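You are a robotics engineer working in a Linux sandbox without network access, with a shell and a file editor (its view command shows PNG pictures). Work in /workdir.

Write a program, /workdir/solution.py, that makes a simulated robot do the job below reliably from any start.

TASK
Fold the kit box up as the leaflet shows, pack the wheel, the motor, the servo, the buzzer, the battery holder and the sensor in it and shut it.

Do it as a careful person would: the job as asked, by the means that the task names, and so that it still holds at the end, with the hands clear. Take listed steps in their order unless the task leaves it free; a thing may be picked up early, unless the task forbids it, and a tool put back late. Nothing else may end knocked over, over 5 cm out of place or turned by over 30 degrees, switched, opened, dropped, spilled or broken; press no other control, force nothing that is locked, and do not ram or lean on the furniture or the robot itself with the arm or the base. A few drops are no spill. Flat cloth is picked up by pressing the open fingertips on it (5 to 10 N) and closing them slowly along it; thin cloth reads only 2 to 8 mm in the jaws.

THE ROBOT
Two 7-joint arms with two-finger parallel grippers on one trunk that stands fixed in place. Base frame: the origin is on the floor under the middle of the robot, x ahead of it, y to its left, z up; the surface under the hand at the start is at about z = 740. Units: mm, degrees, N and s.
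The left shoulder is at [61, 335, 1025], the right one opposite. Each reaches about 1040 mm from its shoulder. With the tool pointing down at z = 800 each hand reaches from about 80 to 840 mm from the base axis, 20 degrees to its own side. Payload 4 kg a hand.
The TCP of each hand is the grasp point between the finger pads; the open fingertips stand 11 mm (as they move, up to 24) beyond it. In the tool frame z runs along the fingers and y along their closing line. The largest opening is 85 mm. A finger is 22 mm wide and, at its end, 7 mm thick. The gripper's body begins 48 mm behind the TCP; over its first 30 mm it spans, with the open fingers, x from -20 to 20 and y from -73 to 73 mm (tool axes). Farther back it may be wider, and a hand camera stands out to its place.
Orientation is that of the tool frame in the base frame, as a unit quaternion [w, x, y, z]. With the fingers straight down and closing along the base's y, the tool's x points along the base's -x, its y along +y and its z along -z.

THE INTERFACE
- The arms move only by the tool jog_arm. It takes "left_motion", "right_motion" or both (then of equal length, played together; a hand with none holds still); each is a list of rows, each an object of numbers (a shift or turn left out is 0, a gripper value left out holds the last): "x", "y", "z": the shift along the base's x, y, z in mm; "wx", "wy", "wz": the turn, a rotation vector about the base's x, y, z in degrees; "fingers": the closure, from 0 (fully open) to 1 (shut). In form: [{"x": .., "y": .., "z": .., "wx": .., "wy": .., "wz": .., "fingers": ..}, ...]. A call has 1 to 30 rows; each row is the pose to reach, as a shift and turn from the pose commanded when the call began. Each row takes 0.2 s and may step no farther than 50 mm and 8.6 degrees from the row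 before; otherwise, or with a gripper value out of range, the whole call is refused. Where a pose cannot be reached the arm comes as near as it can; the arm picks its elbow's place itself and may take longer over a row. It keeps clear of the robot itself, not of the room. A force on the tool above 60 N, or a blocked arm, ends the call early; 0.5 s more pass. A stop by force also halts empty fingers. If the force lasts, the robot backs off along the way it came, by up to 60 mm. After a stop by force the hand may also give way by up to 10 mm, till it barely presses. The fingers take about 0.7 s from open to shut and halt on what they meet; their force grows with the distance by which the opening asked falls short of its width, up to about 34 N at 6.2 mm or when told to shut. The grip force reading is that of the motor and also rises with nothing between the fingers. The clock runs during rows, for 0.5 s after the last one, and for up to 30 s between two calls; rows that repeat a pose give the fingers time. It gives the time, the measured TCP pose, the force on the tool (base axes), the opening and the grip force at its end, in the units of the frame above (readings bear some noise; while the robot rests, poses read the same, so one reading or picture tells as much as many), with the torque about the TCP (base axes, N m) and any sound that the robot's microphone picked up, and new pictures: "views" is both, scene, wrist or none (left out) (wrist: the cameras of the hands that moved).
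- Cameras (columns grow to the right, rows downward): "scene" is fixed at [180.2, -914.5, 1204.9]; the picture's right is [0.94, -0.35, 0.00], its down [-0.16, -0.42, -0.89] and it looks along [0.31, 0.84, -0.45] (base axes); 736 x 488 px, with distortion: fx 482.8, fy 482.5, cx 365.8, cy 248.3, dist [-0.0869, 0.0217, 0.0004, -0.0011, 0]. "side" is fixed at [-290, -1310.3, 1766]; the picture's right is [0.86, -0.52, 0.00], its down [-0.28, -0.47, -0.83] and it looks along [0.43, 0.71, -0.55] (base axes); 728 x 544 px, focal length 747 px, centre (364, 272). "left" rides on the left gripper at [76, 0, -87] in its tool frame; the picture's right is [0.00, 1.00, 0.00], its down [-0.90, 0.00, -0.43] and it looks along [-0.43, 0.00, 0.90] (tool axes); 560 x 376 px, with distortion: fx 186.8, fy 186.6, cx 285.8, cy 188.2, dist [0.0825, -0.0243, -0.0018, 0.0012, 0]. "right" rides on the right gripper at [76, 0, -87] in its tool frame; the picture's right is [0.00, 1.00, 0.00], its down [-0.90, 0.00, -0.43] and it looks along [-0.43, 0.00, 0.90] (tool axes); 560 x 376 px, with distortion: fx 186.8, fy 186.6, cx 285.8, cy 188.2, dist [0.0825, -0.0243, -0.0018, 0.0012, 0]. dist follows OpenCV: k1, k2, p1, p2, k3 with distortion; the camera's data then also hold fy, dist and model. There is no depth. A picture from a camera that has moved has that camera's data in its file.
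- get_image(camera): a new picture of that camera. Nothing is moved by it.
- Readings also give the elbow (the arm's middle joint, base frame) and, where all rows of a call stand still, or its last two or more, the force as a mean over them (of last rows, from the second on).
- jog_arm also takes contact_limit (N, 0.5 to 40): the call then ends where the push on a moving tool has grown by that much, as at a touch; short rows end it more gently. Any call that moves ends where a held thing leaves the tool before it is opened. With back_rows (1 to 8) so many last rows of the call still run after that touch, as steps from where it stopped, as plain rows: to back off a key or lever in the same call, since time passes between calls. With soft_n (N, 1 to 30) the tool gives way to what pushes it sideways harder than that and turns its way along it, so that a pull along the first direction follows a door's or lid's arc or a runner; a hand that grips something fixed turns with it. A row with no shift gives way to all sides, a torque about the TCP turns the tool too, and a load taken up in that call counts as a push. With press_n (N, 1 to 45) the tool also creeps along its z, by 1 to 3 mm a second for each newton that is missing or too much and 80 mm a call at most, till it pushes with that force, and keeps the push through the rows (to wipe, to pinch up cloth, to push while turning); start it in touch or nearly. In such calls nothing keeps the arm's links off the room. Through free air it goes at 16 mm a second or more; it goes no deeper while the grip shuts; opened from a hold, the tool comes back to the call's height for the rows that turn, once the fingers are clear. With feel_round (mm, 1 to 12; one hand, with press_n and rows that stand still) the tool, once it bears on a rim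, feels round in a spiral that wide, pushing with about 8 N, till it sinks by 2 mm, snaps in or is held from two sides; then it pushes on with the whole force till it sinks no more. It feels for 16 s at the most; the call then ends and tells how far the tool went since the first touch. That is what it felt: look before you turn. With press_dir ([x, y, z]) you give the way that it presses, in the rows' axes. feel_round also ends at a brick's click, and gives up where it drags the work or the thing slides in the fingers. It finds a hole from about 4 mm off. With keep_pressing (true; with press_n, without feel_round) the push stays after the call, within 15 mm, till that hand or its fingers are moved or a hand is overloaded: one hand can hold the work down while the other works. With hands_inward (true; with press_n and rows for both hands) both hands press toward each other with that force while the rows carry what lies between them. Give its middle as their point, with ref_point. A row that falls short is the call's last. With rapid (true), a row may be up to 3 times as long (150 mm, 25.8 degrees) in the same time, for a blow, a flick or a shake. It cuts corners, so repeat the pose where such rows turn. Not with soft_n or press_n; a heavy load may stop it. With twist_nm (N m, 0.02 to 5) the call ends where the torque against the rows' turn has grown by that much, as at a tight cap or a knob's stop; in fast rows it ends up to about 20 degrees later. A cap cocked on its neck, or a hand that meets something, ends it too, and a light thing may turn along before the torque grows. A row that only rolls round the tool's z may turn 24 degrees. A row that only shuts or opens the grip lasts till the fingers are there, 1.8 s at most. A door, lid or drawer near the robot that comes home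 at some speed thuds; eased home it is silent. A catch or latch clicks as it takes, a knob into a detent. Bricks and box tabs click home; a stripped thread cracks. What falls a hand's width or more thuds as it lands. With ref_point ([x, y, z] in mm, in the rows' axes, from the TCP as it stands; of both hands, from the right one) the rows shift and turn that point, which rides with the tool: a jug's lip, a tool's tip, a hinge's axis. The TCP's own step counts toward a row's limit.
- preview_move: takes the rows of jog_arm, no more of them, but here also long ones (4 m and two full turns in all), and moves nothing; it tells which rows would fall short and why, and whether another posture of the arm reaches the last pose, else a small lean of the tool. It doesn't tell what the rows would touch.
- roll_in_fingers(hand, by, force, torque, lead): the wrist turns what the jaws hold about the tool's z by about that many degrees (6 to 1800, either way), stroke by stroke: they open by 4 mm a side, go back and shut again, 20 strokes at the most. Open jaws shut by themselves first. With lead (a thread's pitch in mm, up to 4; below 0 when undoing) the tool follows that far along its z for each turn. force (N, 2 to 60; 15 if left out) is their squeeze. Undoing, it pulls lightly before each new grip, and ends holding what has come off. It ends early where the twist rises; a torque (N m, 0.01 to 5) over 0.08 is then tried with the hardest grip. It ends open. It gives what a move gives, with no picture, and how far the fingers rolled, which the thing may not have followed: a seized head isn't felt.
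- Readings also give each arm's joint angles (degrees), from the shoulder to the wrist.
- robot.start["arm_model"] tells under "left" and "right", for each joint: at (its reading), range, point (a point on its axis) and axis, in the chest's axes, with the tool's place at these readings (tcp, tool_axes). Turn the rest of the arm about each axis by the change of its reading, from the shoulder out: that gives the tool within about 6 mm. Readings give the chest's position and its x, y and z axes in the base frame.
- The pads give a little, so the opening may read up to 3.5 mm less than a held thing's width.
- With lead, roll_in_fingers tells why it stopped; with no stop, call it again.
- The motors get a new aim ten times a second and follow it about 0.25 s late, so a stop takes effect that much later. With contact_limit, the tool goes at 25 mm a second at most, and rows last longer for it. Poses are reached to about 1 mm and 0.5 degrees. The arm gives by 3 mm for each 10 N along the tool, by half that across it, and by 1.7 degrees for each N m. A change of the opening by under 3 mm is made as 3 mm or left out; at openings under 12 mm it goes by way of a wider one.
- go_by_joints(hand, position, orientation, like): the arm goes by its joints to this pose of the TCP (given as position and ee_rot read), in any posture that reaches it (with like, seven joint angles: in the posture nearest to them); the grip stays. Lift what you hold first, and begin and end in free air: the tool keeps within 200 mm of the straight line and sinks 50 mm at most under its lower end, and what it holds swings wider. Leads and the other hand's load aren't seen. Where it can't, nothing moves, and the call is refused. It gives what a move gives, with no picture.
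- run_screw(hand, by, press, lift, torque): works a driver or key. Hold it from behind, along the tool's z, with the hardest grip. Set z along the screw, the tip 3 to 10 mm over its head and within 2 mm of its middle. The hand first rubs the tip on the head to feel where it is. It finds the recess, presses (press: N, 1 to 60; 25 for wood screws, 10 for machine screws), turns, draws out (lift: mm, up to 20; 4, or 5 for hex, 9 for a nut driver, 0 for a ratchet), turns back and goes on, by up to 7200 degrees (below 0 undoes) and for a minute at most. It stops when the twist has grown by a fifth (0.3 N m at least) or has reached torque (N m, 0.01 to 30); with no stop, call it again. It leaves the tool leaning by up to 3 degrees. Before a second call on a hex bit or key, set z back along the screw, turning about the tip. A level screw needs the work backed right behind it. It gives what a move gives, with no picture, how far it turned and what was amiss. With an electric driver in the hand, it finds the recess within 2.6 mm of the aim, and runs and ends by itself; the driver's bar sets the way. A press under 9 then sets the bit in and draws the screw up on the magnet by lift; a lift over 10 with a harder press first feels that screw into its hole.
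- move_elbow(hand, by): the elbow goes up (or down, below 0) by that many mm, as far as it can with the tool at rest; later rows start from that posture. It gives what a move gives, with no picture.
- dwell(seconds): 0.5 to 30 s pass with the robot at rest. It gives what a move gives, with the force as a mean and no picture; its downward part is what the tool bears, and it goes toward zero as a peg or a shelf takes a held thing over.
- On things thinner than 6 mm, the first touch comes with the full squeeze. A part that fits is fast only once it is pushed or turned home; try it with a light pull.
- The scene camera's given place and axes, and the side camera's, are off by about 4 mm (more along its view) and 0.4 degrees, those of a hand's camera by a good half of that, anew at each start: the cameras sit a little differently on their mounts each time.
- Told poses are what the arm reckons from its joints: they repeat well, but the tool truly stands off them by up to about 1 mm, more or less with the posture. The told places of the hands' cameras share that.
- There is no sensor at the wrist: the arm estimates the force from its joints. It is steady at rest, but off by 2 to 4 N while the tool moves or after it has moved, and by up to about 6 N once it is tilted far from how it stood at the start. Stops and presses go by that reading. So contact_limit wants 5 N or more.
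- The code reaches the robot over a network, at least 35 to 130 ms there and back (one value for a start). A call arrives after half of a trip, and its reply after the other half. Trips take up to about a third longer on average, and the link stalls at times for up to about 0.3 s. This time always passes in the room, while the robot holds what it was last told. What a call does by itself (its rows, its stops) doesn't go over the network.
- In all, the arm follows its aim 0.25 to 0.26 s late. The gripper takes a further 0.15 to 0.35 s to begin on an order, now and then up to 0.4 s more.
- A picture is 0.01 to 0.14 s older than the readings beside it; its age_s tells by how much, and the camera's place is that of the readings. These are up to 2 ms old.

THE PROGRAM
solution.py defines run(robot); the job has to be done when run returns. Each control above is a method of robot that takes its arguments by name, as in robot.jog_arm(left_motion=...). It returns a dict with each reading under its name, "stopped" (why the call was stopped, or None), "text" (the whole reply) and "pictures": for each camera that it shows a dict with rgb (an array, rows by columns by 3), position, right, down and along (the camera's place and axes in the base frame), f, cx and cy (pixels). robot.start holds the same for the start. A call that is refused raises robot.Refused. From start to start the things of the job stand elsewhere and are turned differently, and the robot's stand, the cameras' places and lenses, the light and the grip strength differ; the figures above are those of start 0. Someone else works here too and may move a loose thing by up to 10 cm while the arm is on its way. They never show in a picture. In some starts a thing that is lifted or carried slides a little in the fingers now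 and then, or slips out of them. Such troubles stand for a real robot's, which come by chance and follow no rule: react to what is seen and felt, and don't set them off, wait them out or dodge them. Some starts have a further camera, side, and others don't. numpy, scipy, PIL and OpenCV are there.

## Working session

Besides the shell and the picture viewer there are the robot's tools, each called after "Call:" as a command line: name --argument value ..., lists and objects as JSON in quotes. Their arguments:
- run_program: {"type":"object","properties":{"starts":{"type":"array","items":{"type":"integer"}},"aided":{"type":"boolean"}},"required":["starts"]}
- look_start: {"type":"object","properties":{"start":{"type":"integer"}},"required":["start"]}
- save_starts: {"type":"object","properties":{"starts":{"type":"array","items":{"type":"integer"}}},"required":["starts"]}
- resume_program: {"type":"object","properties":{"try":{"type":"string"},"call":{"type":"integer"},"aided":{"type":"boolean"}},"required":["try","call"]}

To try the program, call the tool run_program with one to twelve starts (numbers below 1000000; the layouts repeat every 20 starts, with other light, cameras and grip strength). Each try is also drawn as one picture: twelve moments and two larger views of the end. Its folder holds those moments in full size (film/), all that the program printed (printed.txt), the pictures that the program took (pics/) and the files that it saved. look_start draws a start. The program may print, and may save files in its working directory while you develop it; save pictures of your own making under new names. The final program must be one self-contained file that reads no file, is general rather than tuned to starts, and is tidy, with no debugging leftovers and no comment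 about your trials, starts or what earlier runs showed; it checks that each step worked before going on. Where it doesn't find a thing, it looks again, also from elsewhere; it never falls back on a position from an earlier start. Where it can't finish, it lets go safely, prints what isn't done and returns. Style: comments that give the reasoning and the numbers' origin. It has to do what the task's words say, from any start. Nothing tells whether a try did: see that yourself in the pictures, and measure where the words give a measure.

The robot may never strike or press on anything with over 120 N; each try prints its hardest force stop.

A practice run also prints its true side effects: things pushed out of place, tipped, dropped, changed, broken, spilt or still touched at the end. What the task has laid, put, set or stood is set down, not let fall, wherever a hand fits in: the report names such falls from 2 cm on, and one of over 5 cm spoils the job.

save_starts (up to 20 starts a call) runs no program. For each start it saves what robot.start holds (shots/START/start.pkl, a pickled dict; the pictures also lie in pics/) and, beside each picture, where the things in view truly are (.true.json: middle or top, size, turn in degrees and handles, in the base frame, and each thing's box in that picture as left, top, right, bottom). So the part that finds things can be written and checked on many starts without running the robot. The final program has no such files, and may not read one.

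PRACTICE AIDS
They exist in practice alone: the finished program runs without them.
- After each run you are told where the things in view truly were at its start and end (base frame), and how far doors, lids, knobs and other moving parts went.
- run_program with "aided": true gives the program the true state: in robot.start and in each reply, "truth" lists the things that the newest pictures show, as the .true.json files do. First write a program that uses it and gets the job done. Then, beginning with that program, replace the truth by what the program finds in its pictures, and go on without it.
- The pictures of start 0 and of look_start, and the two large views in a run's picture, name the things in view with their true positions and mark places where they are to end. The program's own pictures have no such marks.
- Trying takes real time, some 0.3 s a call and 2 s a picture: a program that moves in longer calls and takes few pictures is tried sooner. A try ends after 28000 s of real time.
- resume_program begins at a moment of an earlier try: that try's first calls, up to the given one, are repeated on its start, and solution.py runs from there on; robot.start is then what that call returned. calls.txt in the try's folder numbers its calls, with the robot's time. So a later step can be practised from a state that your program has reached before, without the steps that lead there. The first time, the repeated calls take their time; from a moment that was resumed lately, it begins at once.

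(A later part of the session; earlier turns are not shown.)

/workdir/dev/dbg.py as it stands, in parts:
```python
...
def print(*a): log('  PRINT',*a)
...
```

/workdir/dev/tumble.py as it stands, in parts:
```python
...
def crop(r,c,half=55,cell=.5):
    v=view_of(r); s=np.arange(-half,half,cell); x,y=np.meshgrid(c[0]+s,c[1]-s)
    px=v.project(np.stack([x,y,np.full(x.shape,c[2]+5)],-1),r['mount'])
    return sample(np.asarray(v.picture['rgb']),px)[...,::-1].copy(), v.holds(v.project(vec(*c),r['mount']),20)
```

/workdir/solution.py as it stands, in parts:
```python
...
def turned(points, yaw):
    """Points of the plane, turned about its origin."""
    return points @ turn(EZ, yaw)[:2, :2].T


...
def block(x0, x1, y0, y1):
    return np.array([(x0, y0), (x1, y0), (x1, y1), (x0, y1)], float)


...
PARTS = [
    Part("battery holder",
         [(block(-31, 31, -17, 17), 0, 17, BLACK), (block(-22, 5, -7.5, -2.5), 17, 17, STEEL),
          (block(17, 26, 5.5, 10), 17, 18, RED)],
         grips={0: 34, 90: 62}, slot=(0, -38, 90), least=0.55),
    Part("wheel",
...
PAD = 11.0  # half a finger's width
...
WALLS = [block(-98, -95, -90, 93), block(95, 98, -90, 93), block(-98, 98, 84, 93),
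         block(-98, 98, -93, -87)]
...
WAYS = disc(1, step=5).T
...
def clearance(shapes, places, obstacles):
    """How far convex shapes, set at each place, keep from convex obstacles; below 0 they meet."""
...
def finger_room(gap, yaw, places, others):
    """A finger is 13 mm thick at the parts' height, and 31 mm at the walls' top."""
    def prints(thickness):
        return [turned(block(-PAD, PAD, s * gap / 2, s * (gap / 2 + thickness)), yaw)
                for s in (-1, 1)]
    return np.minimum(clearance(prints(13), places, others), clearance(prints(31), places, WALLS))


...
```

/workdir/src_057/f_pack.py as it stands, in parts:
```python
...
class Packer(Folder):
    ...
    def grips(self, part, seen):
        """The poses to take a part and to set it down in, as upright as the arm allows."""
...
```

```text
truly, at the start (base frame, mm): kit box middle [458.0, -98.0, 741.0], turned -179.0 degrees; wheel middle [369.0, 191.0, 758.0], turned 88.0 degrees; kit box inside top [458.0, -100.0, 743.0], turned -179.0 degrees; motor middle [460.0, 190.0, 760.0], turned 180.0 degrees; servo middle [464.0, 269.0, 759.0], turned 175.0 degrees; buzzer middle [372.0, 275.0, 758.0], turned 173.0 degrees; battery holder middle [557.0, 186.0, 758.0], turned 176.0 degrees; sensor middle [560.0, 266.0, 758.0], turned -179.0 degrees; goods board middle [470.0, 229.0, 744.0], turned 88.0 degrees; kit box front wall middle [455.0, 20.0, 741.0], turned to -0.0 degrees (shut 90.0, open 0.0); kit box right side middle [335.0, -101.0, 741.0], turned to 0.0 degrees (shut 90.0, open 0.0); kit box wall top middle [454.0, 50.0, 741.0], turned to -0.0 degrees (shut 90.0, open 0.0); kit box left side middle [581.0, -95.0, 741.0], turned to 0.0 degrees (shut 90.0, open 0.0); kit box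 back wall middle [461.0, -217.0, 741.0], turned to -0.0 degrees (shut 90.0, open 0.0); kit box right front ear middle [332.0, 16.0, 741.0], turned to -0.0 degrees (shut 90.0, open 0.0); kit box inner wall middle [454.0, 79.0, 741.0], turned to -0.0 degrees (shut 90.0, open 0.0)
truly, at the end (base frame, mm): kit box middle [458.0, -196.0, 741.0], turned 179.0 degrees; wheel middle [403.0, -219.0, 752.0], turned 72.0 degrees; kit box inside top [458.0, -198.0, 743.0], turned 179.0 degrees; motor middle [462.0, -159.0, 754.0], turned 89.0 degrees; servo middle [510.0, -223.0, 753.0], turned 179.0 degrees; buzzer middle [416.0, -150.0, 752.0], turned 87.0 degrees; battery holder middle [457.0, -238.0, 752.0], turned 89.0 degrees; sensor middle [505.0, -154.0, 752.0], turned 89.0 degrees; kit box right lid wing middle [365.0, -199.0, 773.0], turned to 88.0 degrees (shut 90.0, open 0.0); kit box right side middle [361.0, -195.0, 768.0], turned to 89.8 degrees (shut 90.0, open 0.0); kit box lid middle [458.0, -203.0, 794.0], turned to 92.7 degrees (shut 90.0, open 0.0); kit box right back ear middle [389.0, -284.0, 768.0], turned to 89.5 degrees (shut 90.0, open 0.0); kit box right front ear middle [391.0, -107.0, 768.0], turned to 89.6 degrees (shut 90.0, open 0.0); kit box wall top middle [459.0, -108.0, 794.0], turned to 94.2 degrees (shut 90.0, open 0.0); kit box back wall middle [456.0, -289.0, 768.0], turned to 87.6 degrees (shut 90.0, open 0.0); kit box lid flap middle [459.0, -116.0, 771.0], turned to 87.0 degrees (shut 90.0, open 0.0)
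truly, parts that move: kit box front wall turns from 90 (shut) to 0 (open) degrees: -0 at the start, -0 to 90.5 on the way, 89.5 at the end; kit box right side turns from 90 (shut) to 0 (open) degrees: 0 at the start, 0 to 148.4 on the way, 89.8 at the end; kit box wall top turns from 90 (shut) to 0 (open) degrees: -0 at the start, -0 to 98 on the way, 94.2 at the end; kit box left side turns from 90 (shut) to 0 (open) degrees: 0 at the start, 0 to 151.2 on the way, 89.8 at the end; kit box back wall turns from 90 (shut) to 0 (open) degrees: -0 at the start, -0 to 90.5 on the way, 87.6 at the end; kit box right front ear turns from 90 (shut) to 0 (open) degrees: -0 at the start, -34.5 to 156.6 on the way, 89.6 at the end; kit box inner wall turns from 90 (shut) to 0 (open) degrees: -0 at the start, -0.7 to 108.5 on the way, 85 at the end; kit box left back ear turns from 90 (shut) to 0 (open) degrees: 0 at the start, -45 to 155.9 on the way, 89.5 at the end
The box is folded, packed and shut.

start 16718: the program ran to its end; ended at 1216 s after 523 calls; force stops 0; side effects: none; picture: runs/113_start16718/film.png
truly, at the start (base frame, mm): kit box middle [376.0, -79.0, 741.0], turned -179.0 degrees; wheel middle [544.0, 255.0, 758.0], turned -131.0 degrees; kit box inside top [376.0, -81.0, 743.0], turned -179.0 degrees; motor middle [473.0, 314.0, 760.0], turned -39.0 degrees; servo middle [421.0, 254.0, 759.0], turned -44.0 degrees; buzzer middle [488.0, 192.0, 758.0], turned -46.0 degrees; battery holder middle [401.0, 377.0, 758.0], turned -43.0 degrees; sensor middle [348.0, 317.0, 758.0], turned -38.0 degrees; goods board middle [441.0, 289.0, 744.0], turned -131.0 degrees; kit box front wall middle [374.0, 39.0, 741.0], turned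 to -0.0 degrees (shut 90.0, open 0.0); kit box wall top middle [374.0, 69.0, 741.0], turned to -0.0 degrees (shut 90.0, open 0.0); kit box inner wall middle [373.0, 98.0, 741.0], turned to -0.0 degrees (shut 90.0, open 0.0); kit box left front ear middle [497.0, 40.0, 741.0], turned to -0.0 degrees (shut 90.0, open 0.0); kit box right front ear middle [251.0, 37.0, 741.0], turned to -0.0 degrees (shut 90.0, open 0.0); kit box left side middle [499.0, -78.0, 741.0], turned to 0.0 degrees (shut 90.0, open 0.0); kit box right side middle [253.0, -81.0, 741.0], turned to 0.0 degrees (shut 90.0, open 0.0)
truly, at the end (base frame, mm): kit box middle [445.0, -200.0, 741.0], turned -180.0 degrees; wheel middle [391.0, -224.0, 752.0], turned -151.0 degrees; kit box inside top [445.0, -201.0, 743.0], turned -180.0 degrees; motor middle [450.0, -160.0, 754.0], turned -90.0 degrees; servo middle [498.0, -226.0, 753.0], turned 0.0 degrees; buzzer middle [404.0, -153.0, 752.0], turned -88.0 degrees; battery holder middle [445.0, -238.0, 752.0], turned -90.0 degrees; sensor middle [493.0, -156.0, 752.0], turned -90.0 degrees; kit box right lid wing middle [353.0, -204.0, 773.0], turned to 88.0 degrees (shut 90.0, open 0.0); kit box right side middle [349.0, -200.0, 768.0], turned to 89.7 degrees (shut 90.0, open 0.0); kit box lid middle [445.0, -207.0, 794.0], turned to 92.8 degrees (shut 90.0, open 0.0); kit box right back ear middle [378.0, -288.0, 768.0], turned to 89.5 degrees (shut 90.0, open 0.0); kit box right front ear middle [378.0, -111.0, 768.0], turned to 89.6 degrees (shut 90.0, open 0.0); kit box wall top middle [445.0, -111.0, 794.0], turned to 94.2 degrees (shut 90.0, open 0.0); kit box back wall middle [446.0, -292.0, 768.0], turned to 87.6 degrees (shut 90.0,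 open 0.0); kit box lid flap middle [445.0, -119.0, 771.0], turned to 87.0 degrees (shut 90.0, open 0.0)
truly, parts that move: kit box front wall turns from 90 (shut) to 0 (open) degrees: -0 at the start, -0 to 90.5 on the way, 89.5 at the end; kit box wall top turns from 90 (shut) to 0 (open) degrees: -0 at the start, -0 to 98.2 on the way, 94.2 at the end; kit box inner wall turns from 90 (shut) to 0 (open) degrees: -0 at the start, -0.4 to 108.7 on the way, 85 at the end; kit box left front ear turns from 90 (shut) to 0 (open) degrees: -0 at the start, -54.8 to 156.4 on the way, 89.6 at the end; kit box right front ear turns from 90 (shut) to 0 (open) degrees: -0 at the start, -35.7 to 155.8 on the way, 89.6 at the end; kit box left side turns from 90 (shut) to 0 (open) degrees: 0 at the start, 0 to 153.8 on the way, 89.8 at the end; kit box right side turns from 90 (shut) to 0 (open) degrees: 0 at the start, 0 to 148.7 on the way, 89.7 at the end; kit box back wall turns from 90 (shut) to 0 (open) degrees: -0 at the start, -0 to 90.5 on the way, 87.6 at the end
The motor has slipped out of the fingers.
The motor isn't where it was seen.
The box is folded, packed and shut.

start 16801: the program ran to its end; ended at 1124 s after 502 calls; force stops 0; side effects: none; picture: runs/113_start16801/film.png
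truly, at the start (base frame, mm): kit box middle [423.0, -122.0, 741.0], turned 162.0 degrees; wheel middle [346.0, 313.0, 758.0], turned 53.0 degrees; kit box inside top [422.0, -124.0, 743.0], turned 162.0 degrees; motor middle [420.0, 260.0, 760.0], turned 145.0 degrees; servo middle [468.0, 323.0, 759.0], turned 140.0 degrees; buzzer middle [396.0, 381.0, 758.0], turned 138.0 degrees; battery holder middle [498.0, 202.0, 758.0], turned 141.0 degrees; sensor middle [545.0, 266.0, 758.0], turned 146.0 degrees; kit box left front ear middle [576.0, -47.0, 741.0], turned to -0.0 degrees (shut 90.0, open 0.0); kit box left side middle [540.0, -159.0, 741.0], turned to 0.0 degrees (shut 90.0, open 0.0); kit box front wall middle [459.0, -9.0, 741.0], turned to -0.0 degrees (shut 90.0, open 0.0); goods board middle [451.0, 287.0, 744.0], turned 53.0 degrees; kit box wall top middle [468.0, 19.0, 741.0], turned to -0.0 degrees (shut 90.0, open 0.0); box leaflet middle [764.0, -117.0, 873.0], turned -105.0 degrees; kit box inner wall middle [476.0, 47.0, 741.0], turned to -0.0 degrees (shut 90.0, open 0.0); kit box left back ear middle [504.0, -271.0, 741.0], turned to 0.0 degrees (shut 90.0, open 0.0)
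truly, at the end (base frame, mm): kit box middle [460.0, -197.0, 741.0], turned 180.0 degrees; wheel middle [406.0, -221.0, 752.0], turned -37.0 degrees; kit box inside top [460.0, -199.0, 743.0], turned 180.0 degrees; battery holder middle [460.0, -235.0, 752.0], turned 90.0 degrees; sensor middle [505.0, -153.0, 752.0], turned 90.0 degrees; kit box right lid wing middle [368.0, -201.0, 773.0], turned to 89.3 degrees (shut 90.0, open 0.0); kit box right side middle [363.0, -197.0, 768.0], turned to 89.4 degrees (shut 90.0, open 0.0); kit box lid middle [460.0, -204.0, 794.0], turned to 92.8 degrees (shut 90.0, open 0.0); kit box right back ear middle [392.0, -285.0, 768.0], turned to 89.5 degrees (shut 90.0, open 0.0); kit box right front ear middle [392.0, -108.0, 768.0], turned to 89.6 degrees (shut 90.0, open 0.0); kit box wall top middle [460.0, -108.0, 794.0], turned to 91.8 degrees (shut 90.0, open 0.0); kit box back wall middle [460.0, -290.0, 768.0], turned to 87.6 degrees (shut 90.0, open 0.0); kit box lid flap middle [460.0, -117.0, 771.0], turned to 86.9 degrees (shut 90.0, open 0.0); kit box inner wall middle [460.0, -112.0, 768.0], turned to 87.4 degrees (shut 90.0, open 0.0); kit box front wall middle [460.0, -105.0, 768.0], turned to 89.5 degrees (shut 90.0, open 0.0); kit box left back ear middle [527.0, -285.0, 768.0], turned to 89.5 degrees (shut 90.0, open 0.0)
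truly, parts that move: kit box left front ear turns from 90 (shut) to 0 (open) degrees: -0 at the start, -60 to 157 on the way, 89.6 at the end; kit box left side turns from 90 (shut) to 0 (open) degrees: 0 at the start, 0 to 155.4 on the way, 89.7 at the end; kit box front wall turns from 90 (shut) to 0 (open) degrees: -0 at the start, -0 to 90.5 on the way, 89.5 at the end; kit box wall top turns from 90 (shut) to 0 (open) degrees: -0 at the start, -0 to 98.2 on the way, 91.8 at the end; kit box inner wall turns from 90 (shut) to 0 (open) degrees: -0 at the start, -0.7 to 109.2 on the way, 87.4 at the end; kit box left back ear turns from 90 (shut) to 0 (open) degrees: 0 at the start, -59.9 to 156.3 on the way, 89.5 at the end; kit box back wall turns from 90 (shut) to 0 (open) degrees: -0 at the start, -0 to 90.5 on the way, 87.6 at the end; kit box right back ear turns from 90 (shut) to 0 (open) degrees: 0 at the start, -32.4 to 156.3 on the way, 89.5 at the end
The box is folded, packed and shut.

start 16913: the program ran to its end; ended at 1239 s after 525 calls; force stops 0; side effects: none; picture: runs/113_start16913/film.png
truly, at the start (base frame, mm): kit box middle [454.0, -42.0, 741.0], turned 161.0 degrees; wheel middle [488.0, 441.0, 758.0], turned -23.0 degrees; kit box inside top [454.0, -44.0, 743.0], turned 161.0 degrees; motor middle [454.0, 356.0, 760.0], turned 69.0 degrees; servo middle [527.0, 324.0, 759.0], turned 64.0 degrees; buzzer middle [566.0, 408.0, 758.0], turned 62.0 degrees; battery holder middle [417.0, 267.0, 758.0], turned 65.0 degrees; sensor middle [490.0, 236.0, 758.0], turned 70.0 degrees; kit box right side middle [338.0, -2.0, 741.0], turned to 0.0 degrees (shut 90.0, open 0.0); kit box right front ear middle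 [377.0, 109.0, 741.0], turned to -0.0 degrees (shut 90.0, open 0.0); kit box front wall middle [493.0, 69.0, 741.0], turned to -0.0 degrees (shut 90.0, open 0.0); kit box wall top middle [503.0, 97.0, 741.0], turned to -0.0 degrees (shut 90.0, open 0.0); kit box right back ear middle [299.0, -112.0, 741.0], turned to 0.0 degrees (shut 90.0, open 0.0); kit box inner wall middle [513.0, 125.0, 741.0], turned to -0.0 degrees (shut 90.0, open 0.0); kit box back wall middle [415.0, -154.0, 741.0], turned to -0.0 degrees (shut 90.0, open 0.0); kit box left side middle [570.0, -83.0, 741.0], turned to 0.0 degrees (shut 90.0, open 0.0)
truly, at the end (base frame, mm): kit box middle [460.0, -197.0, 741.0], turned -180.0 degrees; wheel middle [405.0, -221.0, 752.0], turned -38.0 degrees; kit box inside top [460.0, -198.0, 743.0], turned -180.0 degrees; motor middle [464.0, -159.0, 754.0], turned 90.0 degrees; servo middle [515.0, -223.0, 753.0], turned 0.0 degrees; buzzer middle [418.0, -150.0, 752.0], turned 91.0 degrees; battery holder middle [460.0, -235.0, 752.0], turned 90.0 degrees; sensor middle [507.0, -153.0, 752.0], turned 90.0 degrees; kit box right lid wing middle [368.0, -201.0, 773.0], turned to 91.9 degrees (shut 90.0, open 0.0); kit box right side middle [363.0, -197.0, 768.0], turned to 89.4 degrees (shut 90.0, open 0.0); kit box lid middle [460.0, -204.0, 794.0], turned to 92.8 degrees (shut 90.0, open 0.0); kit box right back ear middle [392.0, -285.0, 768.0], turned to 89.5 degrees (shut 90.0, open 0.0); kit box right front ear middle [392.0, -108.0, 768.0], turned to 89.6 degrees (shut 90.0, open 0.0); kit box wall top middle [459.0, -108.0, 794.0], turned to 90.6 degrees (shut 90.0, open 0.0); kit box back wall middle [460.0, -289.0, 768.0], turned to 87.6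 degrees (shut 90.0, open 0.0); kit box lid flap middle [459.0, -116.0, 771.0], turned to 86.9 degrees (shut 90.0, open 0.0)
truly, parts that move: kit box right side turns from 90 (shut) to 0 (open) degrees: 0 at the start, 0 to 147.4 on the way, 89.4 at the end; kit box right front ear turns from 90 (shut) to 0 (open) degrees: -0 at the start, -30 to 155.4 on the way, 89.6 at the end; kit box front wall turns from 90 (shut) to 0 (open) degrees: -0 at the start, -0 to 90.6 on the way, 89.5 at the end; kit box wall top turns from 90 (shut) to 0 (open) degrees: -0 at the start, -0 to 98.4 on the way, 90.6 at the end; kit box right back ear turns from 90 (shut) to 0 (open) degrees: 0 at the start, -29.9 to 156.3 on the way, 89.5 at the end; kit box inner wall turns from 90 (shut) to 0 (open) degrees: -0 at the start, -0.7 to 109.1 on the way, 88.6 at the end; kit box back wall turns from 90 (shut) to 0 (open) degrees: -0 at the start, -0 to 90.5 on the way, 87.6 at the end; kit box left side turns from 90 (shut) to 0 (open) degrees: 0 at the start, 0 to 151.2 on the way, 89.3 at the end
The battery holder has slipped out of the fingers.
The servo isn't where it was seen.
The box is folded, packed and shut.

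start 17014: the program ran to its end; ended at 1208 s after 514 calls; force stops 0; side effects: none; picture: runs/113_start17014/film.png
truly, at the start (base frame, mm): kit box middle [441.0, -39.0, 741.0], turned -173.0 degrees; wheel middle [552.0, 321.0, 758.0], turned -144.0 degrees; kit box inside top [441.0, -41.0, 743.0], turned -173.0 degrees; motor middle [497.0, 394.0, 760.0], turned -52.0 degrees; servo middle [433.0, 348.0, 759.0], turned -57.0 degrees; buzzer middle [484.0, 272.0, 758.0], turned -59.0 degrees; battery holder middle [440.0, 472.0, 758.0], turned -56.0 degrees; sensor middle [376.0, 425.0, 758.0], turned -51.0 degrees; kit box front wall middle [427.0, 78.0, 741.0], turned to -0.0 degrees (shut 90.0, open 0.0); kit box right front ear middle [305.0, 63.0, 741.0], turned to -0.0 degrees (shut 90.0, open 0.0); kit box wall top middle [423.0, 108.0, 741.0], turned to -0.0 degrees (shut 90.0, open 0.0); kit box right side middle [318.0, -54.0, 741.0], turned to 0.0 degrees (shut 90.0, open 0.0); kit box inner wall middle [420.0, 137.0, 741.0], turned to -0.0 degrees (shut 90.0, open 0.0); kit box left front ear middle [549.0, 92.0, 741.0], turned to -0.0 degrees (shut 90.0, open 0.0); kit box left side middle [563.0, -25.0, 741.0], turned to 0.0 degrees (shut 90.0, open 0.0); kit box back wall middle [455.0, -157.0, 741.0], turned to -0.0 degrees (shut 90.0, open 0.0)
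truly, at the end (base frame, mm): kit box middle [458.0, -193.0, 741.0], turned 179.0 degrees; kit box inside top [458.0, -194.0, 743.0], turned 179.0 degrees; motor middle [463.0, -154.0, 754.0], turned -91.0 degrees; servo middle [510.0, -220.0, 753.0], turned 179.0 degrees; buzzer middle [416.0, -146.0, 752.0], turned -92.0 degrees; kit box right lid wing middle [367.0, -195.0, 773.0], turned to 94.1 degrees (shut 90.0, open 0.0); kit box right side middle [361.0, -191.0, 768.0], turned to 89.8 degrees (shut 90.0, open 0.0); kit box lid middle [458.0, -200.0, 794.0], turned to 92.6 degrees (shut 90.0, open 0.0); kit box right back ear middle [389.0, -280.0, 768.0], turned to 89.5 degrees (shut 90.0, open 0.0); kit box right front ear middle [392.0, -103.0, 768.0], turned to 89.6 degrees (shut 90.0, open 0.0); kit box wall top middle [459.0, -104.0, 794.0], turned to 94.7 degrees (shut 90.0, open 0.0); kit box back wall middle [456.0, -285.0, 768.0], turned to 87.7 degrees (shut 90.0, open 0.0); kit box lid flap middle [459.0, -112.0, 771.0], turned to 87.1 degrees (shut 90.0, open 0.0); kit box inner wall middle [459.0, -108.0, 768.0], turned to 84.5 degrees (shut 90.0, open 0.0); kit box front wall middle [459.0, -101.0, 768.0], turned to 89.5 degrees (shut 90.0, open 0.0); kit box left back ear middle [523.0, -282.0, 768.0], turned to 89.5 degrees (shut 90.0, open 0.0)
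truly, parts that move: kit box front wall turns from 90 (shut) to 0 (open) degrees: -0 at the start, -0 to 90.5 on the way, 89.5 at the end; kit box right front ear turns from 90 (shut) to 0 (open) degrees: -0 at the start, -37.2 to 156.1 on the way, 89.6 at the end; kit box wall top turns from 90 (shut) to 0 (open) degrees: -0 at the start, -0 to 98.4 on the way, 94.7 at the end; kit box right side turns from 90 (shut) to 0 (open) degrees: 0 at the start, 0 to 149.1 on the way, 89.8 at the end; kit box inner wall turns from 90 (shut) to 0 (open) degrees: -0 at the start, -0.8 to 109.5 on the way, 84.5 at the end; kit box left front ear turns from 90 (shut) to 0 (open) degrees: -0 at the start, -55.3 to 156 on the way, 89.6 at the end; kit box left side turns from 90 (shut) to 0 (open) degrees: 0 at the start, 0 to 154 on the way, 89.8 at the end; kit box back wall turns from 90 (shut) to 0 (open) degrees: -0 at the start, -0 to 90.5 on the way, 87.7 at the end
The box is folded, packed and shut.

start 17116: the program ran to its end; ended at 1193 s after 503 calls; force stops 0; side effects: none; picture: runs/113_start17116/film.png
truly, at the start (base frame, mm): kit box middle [382.0, -95.0, 741.0], turned 168.0 degrees; wheel middle [469.0, 286.0, 758.0], turned -84.0 degrees; kit box inside top [382.0, -97.0, 743.0], turned 168.0 degrees; motor middle [378.0, 275.0, 760.0], turned 8.0 degrees; servo middle [386.0, 196.0, 759.0], turned 3.0 degrees; buzzer middle [478.0, 203.0, 758.0], turned 1.0 degrees; battery holder middle [282.0, 265.0, 758.0], turned 4.0 degrees; sensor middle [291.0, 185.0, 758.0], turned 9.0 degrees; kit box left side middle [502.0, -121.0, 741.0], turned to 0.0 degrees (shut 90.0, open 0.0); kit box left front ear middle [527.0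, -6.0, 741.0], turned to -0.0 degrees (shut 90.0, open 0.0); kit box front wall middle [407.0, 21.0, 741.0], turned to -0.0 degrees (shut 90.0, open 0.0); kit box wall top middle [413.0, 50.0, 741.0], turned to -0.0 degrees (shut 90.0, open 0.0); kit box inner wall middle [419.0, 79.0, 741.0], turned to -0.0 degrees (shut 90.0, open 0.0); kit box left back ear middle [478.0, -236.0, 741.0], turned to 0.0 degrees (shut 90.0, open 0.0); kit box back wall middle [357.0, -211.0, 741.0], turned to -0.0 degrees (shut 90.0, open 0.0); kit box right side middle [262.0, -69.0, 741.0], turned to 0.0 degrees (shut 90.0, open 0.0)
truly, at the end (base frame, mm): kit box middle [450.0, -198.0, 741.0], turned 180.0 degrees; wheel middle [395.0, -221.0, 752.0], turned -144.0 degrees; kit box inside top [450.0, -200.0, 743.0], turned 180.0 degrees; motor middle [454.0, -159.0, 754.0], turned -91.0 degrees; servo middle [503.0, -224.0, 753.0], turned 0.0 degrees; battery holder middle [452.0, -235.0, 752.0], turned 90.0 degrees; sensor middle [496.0, -154.0, 752.0], turned 89.0 degrees; kit box right lid wing middle [358.0, -201.0, 773.0], turned to 90.4 degrees (shut 90.0, open 0.0); kit box right side middle [353.0, -197.0, 768.0], turned to 89.8 degrees (shut 90.0, open 0.0); kit box lid middle [450.0, -205.0, 793.0], turned to 93.0 degrees (shut 90.0, open 0.0); kit box right back ear middle [382.0, -286.0, 768.0], turned to 89.5 degrees (shut 90.0, open 0.0); kit box right front ear middle [383.0, -109.0, 768.0], turned to 89.6 degrees (shut 90.0, open 0.0); kit box wall top middle [450.0, -109.0, 794.0], turned to 94.6 degrees (shut 90.0, open 0.0); kit box back wall middle [449.0, -291.0, 768.0], turned to 87.7 degrees (shut 90.0, open 0.0); kit box lid flap middle [450.0, -118.0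, 770.0], turned to 86.7 degrees (shut 90.0, open 0.0); kit box inner wall middle [450.0, -113.0, 768.0], turned to 84.6 degrees (shut 90.0, open 0.0)
truly, parts that move: kit box left side turns from 90 (shut) to 0 (open) degrees: 0 at the start, 0 to 155.9 on the way, 89.9 at the end; kit box left front ear turns from 90 (shut) to 0 (open) degrees: -0 at the start, -61.7 to 156.4 on the way, 89.6 at the end; kit box front wall turns from 90 (shut) to 0 (open) degrees: -0 at the start, -0 to 90.5 on the way, 89.5 at the end; kit box wall top turns from 90 (shut) to 0 (open) degrees: -0 at the start, -0 to 98.3 on the way, 94.6 at the end; kit box inner wall turns from 90 (shut) to 0 (open) degrees: -0 at the start, -0.4 to 108.7 on the way, 84.6 at the end; kit box left back ear turns from 90 (shut) to 0 (open) degrees: 0 at the start, -61.7 to 156.4 on the way, 89.5 at the end; kit box back wall turns from 90 (shut) to 0 (open) degrees: -0 at the start, -0 to 90.5 on the way, 87.7 at the end; kit box right side turns from 90 (shut) to 0 (open) degrees: 0 at the start, 0 to 148.2 on the way, 89.8 at the end
The box is folded, packed and shut.
```

```bash
cd /workdir && python - <<'E'
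from PIL import Image, ImageDraw
import glob
S=[16006,16107,16208,16309,16410,16511,16617,16718,16801,16913,17014,17116]
W=Image.new('RGB',(300*4,240*3))
for i,s in enumerate(S):
    f=sorted(glob.glob(f'runs/113_start{s}/pics/*_left.png'))
    im=Image.open(f[-3]).convert('RGB').crop((140,70,440,310))
    ImageDraw.Draw(im).text((4,4),f'{s} {f[-3].split("/")[-1]}',fill=(255,255,0))
    W.paste(im,(300*(i%4),240*(i//4)))
W.save('v/packed113.png')
E
sed -n '1372,1384p;1506,1516p' solution.py; cmp solution.py dev/final_112.py && echo same
```

```text
        if z < 45:
            self.look([self.view_from("right", 0, -220, 170, 90)])
            self.travel("right", rake.at(BACK_EDGE + 7, 110))
            self.get_under("right", rake, BACK_EDGE, 5, 12)
            now, deep = 10, 12
            carry = [at_end(3, 5, 10, 4), at_end(6, 15, 11, 3), at_end(now, 25, deep, 2)]
        else:
            # An earlier try has left the edge in the air, where it is seen less surely.
            now, deep = np.degrees(np.arctan2(z, -y)), 25
            self.travel("right", at_end(now, 38, -60, -30))
            carry = [at_end(now, 38, deep, -20)]
        carry += [at_end(angle, lean, deep, 0) for angle, lean in (
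            (20, 38), (35, 45), (50, 38), (65, 25), (80, 15)) if angle > now]
    def shut_lid(self):
        self.travel("right", behind_lid(240))
        if self.box["back"] < 70:
            self.swing_lid_over()
        else:
            # An earlier try has left the lid over the box.
            self.travel("left", tucking(125, 170))
            self.move("right", astride_lid(66).shifted(vec(0, -30, 80)),
                      astride_lid(66).shifted(vec(0, -15, 0)))
        for _ in range(TRIES):
            self.tuck_flap()
same
```

View /workdir/v/packed113.png

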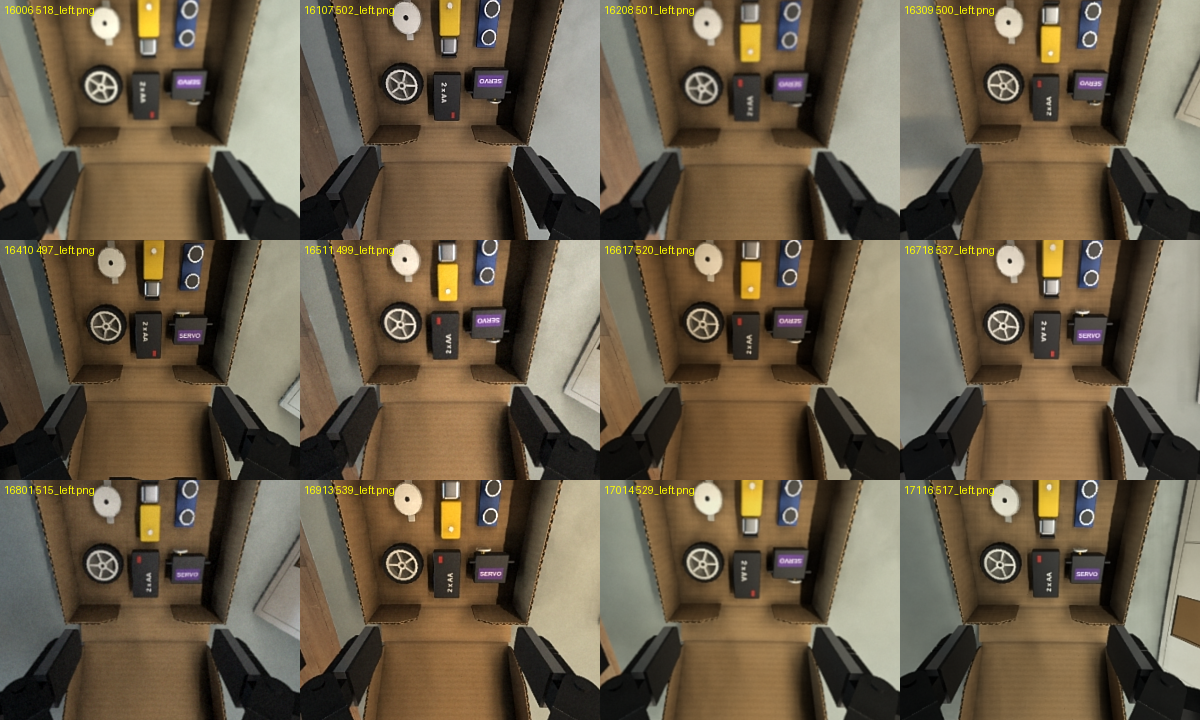

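```bash
cd /workdir && ls v | grep -i leaf; cat > dev/slots2.py <<'E'
import sys; sys.path.insert(0,'/workdir')
import numpy as np, solution as S
from solution import *
P={p.name:p for p in PARTS}
def rooms(order,slots):
    out=[];others=[]
    for n,(x,y,yaw) in zip(order,slots):
        p=P[n]; pl=np.array([x,y],float)
        body=[turned(p.outline,yaw+f) for f in (0,180)]
        out.append((float(finger_room(p.grips[0]+8,yaw,pl,others)),float(clearance(body,pl,others)),float(clearance(body,pl,WALLS)-9)))
        others=others+[pl+b for b in body]
    return np.array(out)
print('now'); print(rooms([p.name for p in PARTS],[p.slot for p in PARTS]).round(1))
order=['wheel','motor','servo','buzzer','battery holder','sensor']
# fast version
def sup(sh): return (sh@WAYS).max(0),(sh@WAYS).min(0)
import itertools
def prep(n,yaw):
    p=P[n]; g=p.grips[0]+8
    b=sup(np.vstack([turned(p.outline,yaw+f) for f in (0,180)]))
    pr=lambda t:[sup(turned(block(-PAD,PAD,s*g/2,s*(g/2+t)),yaw)) for s in (-1,1)]
    return b,pr(13),pr(31)
D={(n,y):prep(n,y) for n in order for y in (0,90)}
WM=np.array([sup(w)[1] for w in WALLS])
def terms(X,yaws):
    R=X@WAYS; t=[]
    for i,n in enumerate(order):
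        b,f13,f31=D[n,yaws[i]]
        t.append((WM-b[0]-R[i]).max(1).min()-9)
        t.append(min((WM-f[0]-R[i]).max(1).min() for f in f31))
        for j in range(i):
            o=D[order[j],yaws[j]][0][1]+R[j]
            t.append((o-b[0]-R[i]).max())
            t+= [(o-f[0]-R[i]).max() for f in f13]
    return np.array(t)
from scipy.optimize import minimize
res=[]
for back in itertools.permutations((-50,0,50)):
  if back[1]>back[2]: continue
  for front in itertools.permutations((-50,0,50)):
    for yaws in itertools.product((0,90),repeat=6):
      xs=back+front
      if any(x==0 and y==0 for x,y in zip(xs[3:],yaws[3:])) and xs[3]==0: continue
      X0=np.array([(x,-32) for x in back]+[(x,38) for x in front],float)
      if terms(X0,yaws).min()<-14: continue
      r=minimize(lambda v:-v[-1],np.r_[X0.ravel(),-10],constraints={'type':'ineq','fun':lambda v:terms(v[:-1].reshape(6,2),yaws)-v[-1]},method='SLSQP',options={'maxiter':30,'eps':.05})
      X=r.x[:-1].reshape(6,2); res.append((terms(X,yaws).min(),X.round().astype(int).tolist(),yaws))
res.sort(key=lambda r:-r[0])
for r in res[:14]: print(round(r[0],1),r[1],r[2])
E
timeout 550 python dev/slots2.py
```

```text
now
[[38. inf  9.]
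 [ 3. 12.  7.]
 [ 5.  9.  6.]
 [31. 14.  8.]
 [ 3. 20.  7.]
 [ 2. 21.  7.]]
5.0 [[56, -22], [-44, -38], [-1, -25], [-59, 29], [38, 39], [-8, 31]] (0, 90, 0, 0, 90, 0)
4.2 [[54, -21], [-45, -32], [-3, -26], [-15, 38], [39, 39], [-58, 32]] (0, 90, 0, 90, 90, 0)
4.2 [[54, -23], [-45, -32], [-3, -26], [41, 38], [-13, 38], [-58, 31]] (0, 90, 0, 90, 90, 0)
4.2 [[-54, -21], [4, -32], [50, -24], [14, 38], [-39, 39], [58, 29]] (0, 90, 0, 90, 90, 0)
4.2 [[-56, -22], [6, -32], [50, -25], [-41, 38], [13, 38], [58, 29]] (0, 90, 0, 90, 90, 0)
4.0 [[53, -23], [-45, -32], [-3, -27], [-41, 38], [12, 38], [57, 34]] (0, 90, 0, 90, 90, 0)
4.0 [[53, -23], [-45, -36], [-3, -27], [-55, 30], [5, 38], [50, 34]] (0, 90, 0, 0, 90, 0)
4.0 [[-54, -23], [4, -32], [50, -27], [56, 30], [-39, 38], [6, 33]] (0, 90, 0, 0, 90, 0)
4.0 [[-54, -23], [4, -32], [50, -27], [-14, 38], [39, 38], [-57, 34]] (0, 90, 0, 90, 90, 0)
4.0 [[-54, -23], [4, -32], [50, -27], [55, 30], [-5, 38], [-50, 34]] (0, 90, 0, 0, 90, 0)
4.0 [[-56, -23], [6, -32], [50, -27], [41, 38], [-12, 38], [-57, 34]] (0, 90, 0, 90, 90, 0)
4.0 [[53, -23], [-45, -32], [-3, -27], [14, 38], [-39, 38], [57, 34]] (0, 90, 0, 90, 90, 0)
4.0 [[53, -23], [-45, -40], [-3, -26], [0, 38], [-50, 28], [50, 34]] (0, 90, 0, 90, 0, 0)
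4.0 [[-54, -23], [4, -40], [50, -27], [58, 30], [1, 28], [-58, 34]] (0, 90, 0, 0, 0, 0)
```

```bash
cd /workdir && python - <<'E'
src=open('dev/slots2.py').read()
pre=src[:src.index('res=[]')].replace("print('now'); print(rooms([p.name for p in PARTS],[p.slot for p in PARTS]).round(1))","")
exec(pre)
res=[]
for back in [(-54,4,50),(53,-45,-3)]:
  for front in itertools.permutations((-50,0,50)):
    for fy in itertools.product((0,90),repeat=3):
      yaws=(0,90,0)+fy
      X0=np.array([(x,-30) for x in back]+[(x,35) for x in front],float)
      if terms(X0,yaws).min()<-14: continue
      f=lambda v:np.log(np.exp(-terms(v.reshape(6,2),yaws)/2).sum())*2
      r=minimize(f,X0.ravel(),method='Powell',options={'maxfev':2500})
      r=minimize(f,r.x,method='BFGS',options={'eps':.1,'maxiter':40})
      X=r.x.reshape(6,2).round(); res.append((-f(X.ravel()),terms(X,yaws).min(),X.astype(int).tolist(),yaws))
res.sort(key=lambda r:-r[0])
for r in res[:8]: print(round(r[0],1),round(r[1],1),r[2],r[3]); 
for r in res[:3]: print(rooms(order,[(*x,y) for x,y in zip(r[2],r[3])]).round().T)
E
ls -t v | head -80 | tr '\n' ' '; ls v | grep -i 'lea\|lf'
```

```text
0.7 4.0 [[-53, -12], [5, -38], [51, -25], [-41, 43], [12, 36], [58, 31]] (0, 90, 0, 90, 90, 0)
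0.2 4.0 [[56, -7], [-43, -39], [0, -24], [41, 45], [-13, 36], [-58, 29]] (0, 90, 0, 90, 90, 0)
0.1 4.0 [[-54, -22], [6, -36], [52, -24], [15, 35], [-39, 39], [58, 31]] (0, 90, 0, 90, 90, 0)
-0.0 5.0 [[56, -22], [-44, -42], [-1, -22], [-17, 47], [38, 39], [-57, 23]] (0, 90, 0, 90, 90, 0)
-0.0 3.3 [[-53, -15], [3, -43], [50, -23], [-41, 48], [39, 36], [-6, 20]] (0, 90, 0, 90, 90, 0)
-0.0 4.0 [[56, -23], [-44, -41], [-1, -23], [-57, 27], [6, 36], [55, 34]] (0, 90, 0, 0, 90, 0)
-0.0 4.0 [[-54, -23], [6, -38], [52, -17], [41, 39], [-12, 34], [-58, 34]] (0, 90, 0, 90, 90, 0)
-0.1 4.0 [[-54, -23], [6, -39], [52, -27], [57, 30], [-6, 33], [-55, 34]] (0, 90, 0, 0, 90, 0)
[[15.  9.  6.  4.  4.  7.]
 [inf 22.  8.  9.  9.  5.]
 [ 8. 10.  8. 10.  8.  4.]]
[[20.  6.  7.  4.  5.  9.]
 [inf 63.  5.  7.  8.  4.]
 [ 5.  9. 33.  8.  8.  4.]]
[[ 5.  7.  7. 27.  4.  6.]
 [inf 24.  8. 19.  5.  4.]
 [ 7. 12.  7. 18.  5.  4.]]
packed113.png failgrips.png m.png res.pkl cands.pkl goods.png o.png a.png b.png m1.png m0.png c.png 
```

```bash
cd /workdir && cat src/e_arm.py
```

```text
# ---------------------------------------------------------------------------- the hands

OPEN = 85.0  # the widest opening
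PAD = 11.0  # half a finger's width


class Mishap(Exception):
    """A move was refused or ended by a force; with freed hands, the step may be tried again."""


class Pose:
    """The TCP's place, the tool's axes and the opening of the fingers."""

    def __init__(self, position, axes, gap):
        self.position, self.axes, self.gap = position, axes, gap

    def shifted(self, shift):
        return Pose(self.position + shift, self.axes, self.gap)

    def raised(self, height):
        return self.shifted(height * EZ)

    def backed(self, way):
        return self.shifted(-way * self.axes[:, 2])

    def opened(self, gap):
        return Pose(self.position, self.axes, gap)

    def on(self, box):
        """This pose of the box frame, in the base frame."""
        return Pose(box.origin + box.axes @ self.position, box.axes @ self.axes, self.gap)


def tip_depth(gap):
    """How far the fingertips stand beyond the TCP: they swing on 57 mm links as they close."""
    return 24.2 - 57.15 * (cos(5.8) - np.sqrt(1 - (gap / 2 / 57.15 - sin(5.8)) ** 2))


def tips(point, axes, gap=0.0, x=0.0, y=0.0):
    """The pose that puts the spot (x, y) of the plane of the fingertips at a point."""
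    return Pose(point - axes @ vec(x, y, tip_depth(gap)), axes, gap)


def down(azimuth, tilt=0.0):
    """Tool axes pointing down, the camera towards `azimuth`, then tilted to point towards +Y."""
    return turn(EX, tilt) @ turn(EZ, azimuth) @ np.diag([1.0, -1, -1])


def axes_from(y, z):
    return np.column_stack([np.cross(y, z), y, z])


class Kinematics:
    """An arm's joints, from the model that the robot gives at the start."""

    def __init__(self, start, side):
        model = start["arm_model"][side]
        chest, origin = np.array(start["chest axes"]).T, vec(*start["chest position"])
        self.zero, self.limits = vec(*model["at"]), np.array(model["range"], float)
        self.points = np.array(model["point"]) @ chest.T + origin
        self.axes = unit(np.array(model["axis"]) @ chest.T)
        self.tcp = chest @ model["tcp"] + origin
        self.tool = Rotation.from_matrix(chest @ np.array(model["tool_axes"]).T).as_matrix()

    def forward(self, joints):
        """The TCP's place and axes, and a point on each joint's axis with that axis."""
        r, t, points, axes = np.eye(3), np.zeros(3), [], []
        for point, axis, angle in zip(self.points, self.axes, joints - self.zero):
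            points.append(r @ point + t)
            axes.append(r @ axis)
            step = turn(axis, angle)
            r, t = r @ step, t + r @ (point - step @ point)
        return r @ self.tcp + t, r @ self.tool, np.array(points), np.array(axes)

    def posture(self, pose):
        """Joints for a pose with the elbow up, and how many degrees they keep from their ends."""
        joints = vec(30, 40, 0, 90, 0, 50, 0)
        for count in range(80):
            position, tool, points, axes = self.forward(joints)
            # 300 mm, about a link's length, counts as much as a radian.
            miss = np.r_[(pose.position - position) / 300,
                         np.radians(to_rotvec(pose.axes @ tool.T))]
            slope = np.vstack([np.cross(axes, position - points).T / 300, axes.T])
            inverse = slope.T @ np.linalg.inv(slope @ slope.T + 1e-4 * np.eye(6))
            elbow_up = -0.3 * np.radians(joints[2]) * np.eye(7)[2] * (count < 60)
            step = inverse @ miss + (np.eye(7) - inverse @ slope) @ elbow_up
            joints = wrap(joints + np.degrees(step) * min(1, 0.3 / (abs(step).max() + 1e-9)))
            if abs(step).max() < 1e-4:
                break
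        room = min((joints - self.limits[:, 0]).min(), (self.limits[:, 1] - joints).min())
        return joints, room if np.linalg.norm(miss) < 0.01 else -180.0


class Arms:
    """Moves both hands through poses of the base frame, and keeps their newest readings."""

    def __init__(self, robot):
        self.robot, self.reading, self.clicks = robot, robot.start, 0
        self.kinematics = {side: Kinematics(robot.start, side) for side in HANDS}
        self.aim = {side: self.pose(side) for side in HANDS}
        self.holding = {}  # the force of each hand that holds the box down

    def pose(self, side):
        w, x, y, z = self.reading[side + "_ee_rot"]
        return Pose(vec(*self.reading[side + "_position"]),
                    Rotation.from_quat([x, y, z, w]).as_matrix(), self.gap(side))

    def gap(self, side):
        return float(self.reading[side + "_finger_gap"])

    def force(self, side):
        return vec(*self.reading[side + "_ft_force"])

    def call(self, control, **arguments):
        try:
            self.reading = control(**arguments)
        except self.robot.Refused as refusal:
            raise Mishap(str(refusal)) from refusal
        self.clicks += str(self.reading.get("heard")).count("click")

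    def take_stock(self, side):
        """Rows count from the robot's own aim, which stops and presses shift: start afresh."""
        self.aim[side] = self.pose(side).opened(self.aim[side].gap)

    def move(self, paths, step=45.0, twist=8.0, **options):
        """Plays a list of poses for each hand in `paths`; returns why it stopped, or None.

        A row takes 0.2 s, so `step` and `twist` set the speed; the robot allows 50 and 8.6.
        """
        rows = {side: [] for side in paths}
        for goals in zip(*paths.values()):
            starts = [(rows[side] or [self.aim[side]])[-1] for side in paths]
            legs = [(b.position - a.position, to_rotvec(b.axes @ a.axes.T))
                    for a, b in zip(starts, goals)]
            count = 1 + int(max(max(np.linalg.norm(shift) / step, np.linalg.norm(spin) / twist)
                                for shift, spin in legs))
            for side, a, b, (shift, spin) in zip(paths, starts, goals, legs):
                rows[side] += [Pose(a.position + shift * k, from_rotvec(spin * k) @ a.axes, b.gap)
                               for k in np.arange(1, count + 1) / count]
        while any(rows.values()):
            stopped = self.jog({side: rows[side][:30] for side in rows}, options)
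            if stopped and "contact_limit" in options:
                return stopped
            if stopped and "held thing left" in stopped:
                # A panel that slides off the fingers reads as a lost load: go on from that row.
                done = int(re.search(r"row (\d+)", stopped).group(1)) - 1
                return self.move({side: rows[side][done:] for side in rows}, step, twist, **options)
            if stopped:
                raise Mishap(stopped)
            rows = {side: rows[side][30:] for side in rows}
        return None

    def jog(self, batch, options):
        motions = {}
        for side, poses in batch.items():
            aim = self.aim[side]
            motions[side + "_motion"] = [dict(zip(
                ("x", "y", "z", "wx", "wy", "wz", "fingers"),
                map(float, (*(p.position - aim.position), *to_rotvec(p.axes @ aim.axes.T),
                            np.clip(1 - p.gap / OPEN, 0, 1))))) for p in poses]
        self.call(self.robot.jog_arm, **motions, **options)
        for side, poses in batch.items():
            self.aim[side] = poses[-1]
            short = any(key.startswith(side + " hand out of reach") for key in self.reading)
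            if self.reading["stopped"] or short:
                self.take_stock(side)
        return self.reading["stopped"]

    def travel(self, side, pose):
        """Goes through free air by the joints, so that each step begins in a known posture."""
        joints, _ = self.kinematics[side].posture(pose)
        x, y, z, w = map(float, Rotation.from_matrix(pose.axes).as_quat())
        self.call(self.robot.go_by_joints, hand=side, position=pose.position.tolist(),
                  orientation=[w, x, y, z], like=joints.tolist())
        self.take_stock(side)
        if self.reading["stopped"]:
            raise Mishap(self.reading["stopped"])
        self.move({side: [pose]})

    def wait(self, seconds):
        self.call(self.robot.dwell, seconds=seconds)

    def hold(self, side, force, sideways=(0, 0, 0)):
        """Presses straight down with the fingers, from just above, and keeps pressing."""
        press = dict(press_n=force, keep_pressing=True, press_dir=[0, 0, -1])
        self.holding[side] = force
        self.move({side: [self.aim[side]] * 6}, **press)
        self.ease(side, sideways)

    def ease(self, side, sideways):
        """A tilted tool gives sideways as it presses; shifts it till only `sideways` is felt."""
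        press = dict(press_n=self.holding[side], keep_pressing=True, press_dir=[0, 0, -1])
        for _ in range(2):
            # The arm gives about 0.55 mm a newton; a little less keeps this from overshooting.
            shift = 0.45 * (self.force(side) - sideways) * vec(1, 1, 0)
            self.move({side: [self.aim[side].shifted(shift)] * 3}, **press)

    def slide(self, goals):
        """Presses lightly on the card, from just above, draws it along to the goals and lifts off.

        The pads hold better than the table does; under a hard press the card would judder.
        """
        press = dict(press_n=12, press_dir=[0, 0, -1])
        self.move({side: [self.aim[side]] * 8 for side in goals}, keep_pressing=True, **press)
        self.move({side: [goal] * 2 for side, goal in goals.items()}, step=8, twist=1.5, **press)
        self.move({side: [goal.raised(12), goal.raised(30)] for side, goal in goals.items()})
        for side in goals:
            self.take_stock(side)

    def let_go(self, side, height):
        """Lifts a holding hand, undoing the sideways shift as the load falls: else it drags."""
        spring = 0.6 * self.holding.pop(side)  # how far the arm has given, at 0.6 mm a newton
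        aim = self.aim[side]
        shift = (self.pose(side).position - aim.position) * vec(1, 1, 0)
        self.move({side: [aim.raised(spring / 2).shifted(shift * 0.25),
                          aim.raised(spring).shifted(shift * 0.75),
                          aim.raised(spring + 8).shifted(shift)]})
        self.take_stock(side)
        if height:
            self.lift(side, height)

    def lift(self, side, height):
        self.move({side: [self.aim[side].raised(height)]})

    def feel_down(self, side, pose, limit):
        """Lowers the hand to a pose or a touch; returns how far above the pose it ends."""
        self.move({side: [pose]}, step=4, contact_limit=limit)
        return self.pose(side).position[2] - pose.position[2]

    def holds_part(self, side):
        """No part is thinner than 17 mm, of which 3.5 may not show; no wall is over 10."""
        return self.aim[side].gap == 0 and self.gap(side) > 13

    def free(self, side):
        """Sets down what the hand holds, opens it a little and draws it back along the fingers."""
        if side in self.holding:
            self.let_go(side, 0)
        self.take_stock(side)
        if self.holds_part(side):
            self.feel_down(side, self.aim[side].raised(-100), 6)
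        loose = self.aim[side].opened(min(self.gap(side) + 12, OPEN))
        self.move({side: [loose]})
        self.move({side: [loose.backed(80)]}, step=15)

    def view(self, camera):
        return View(camera, self.robot.get_image(camera=camera)["pictures"][camera])
```

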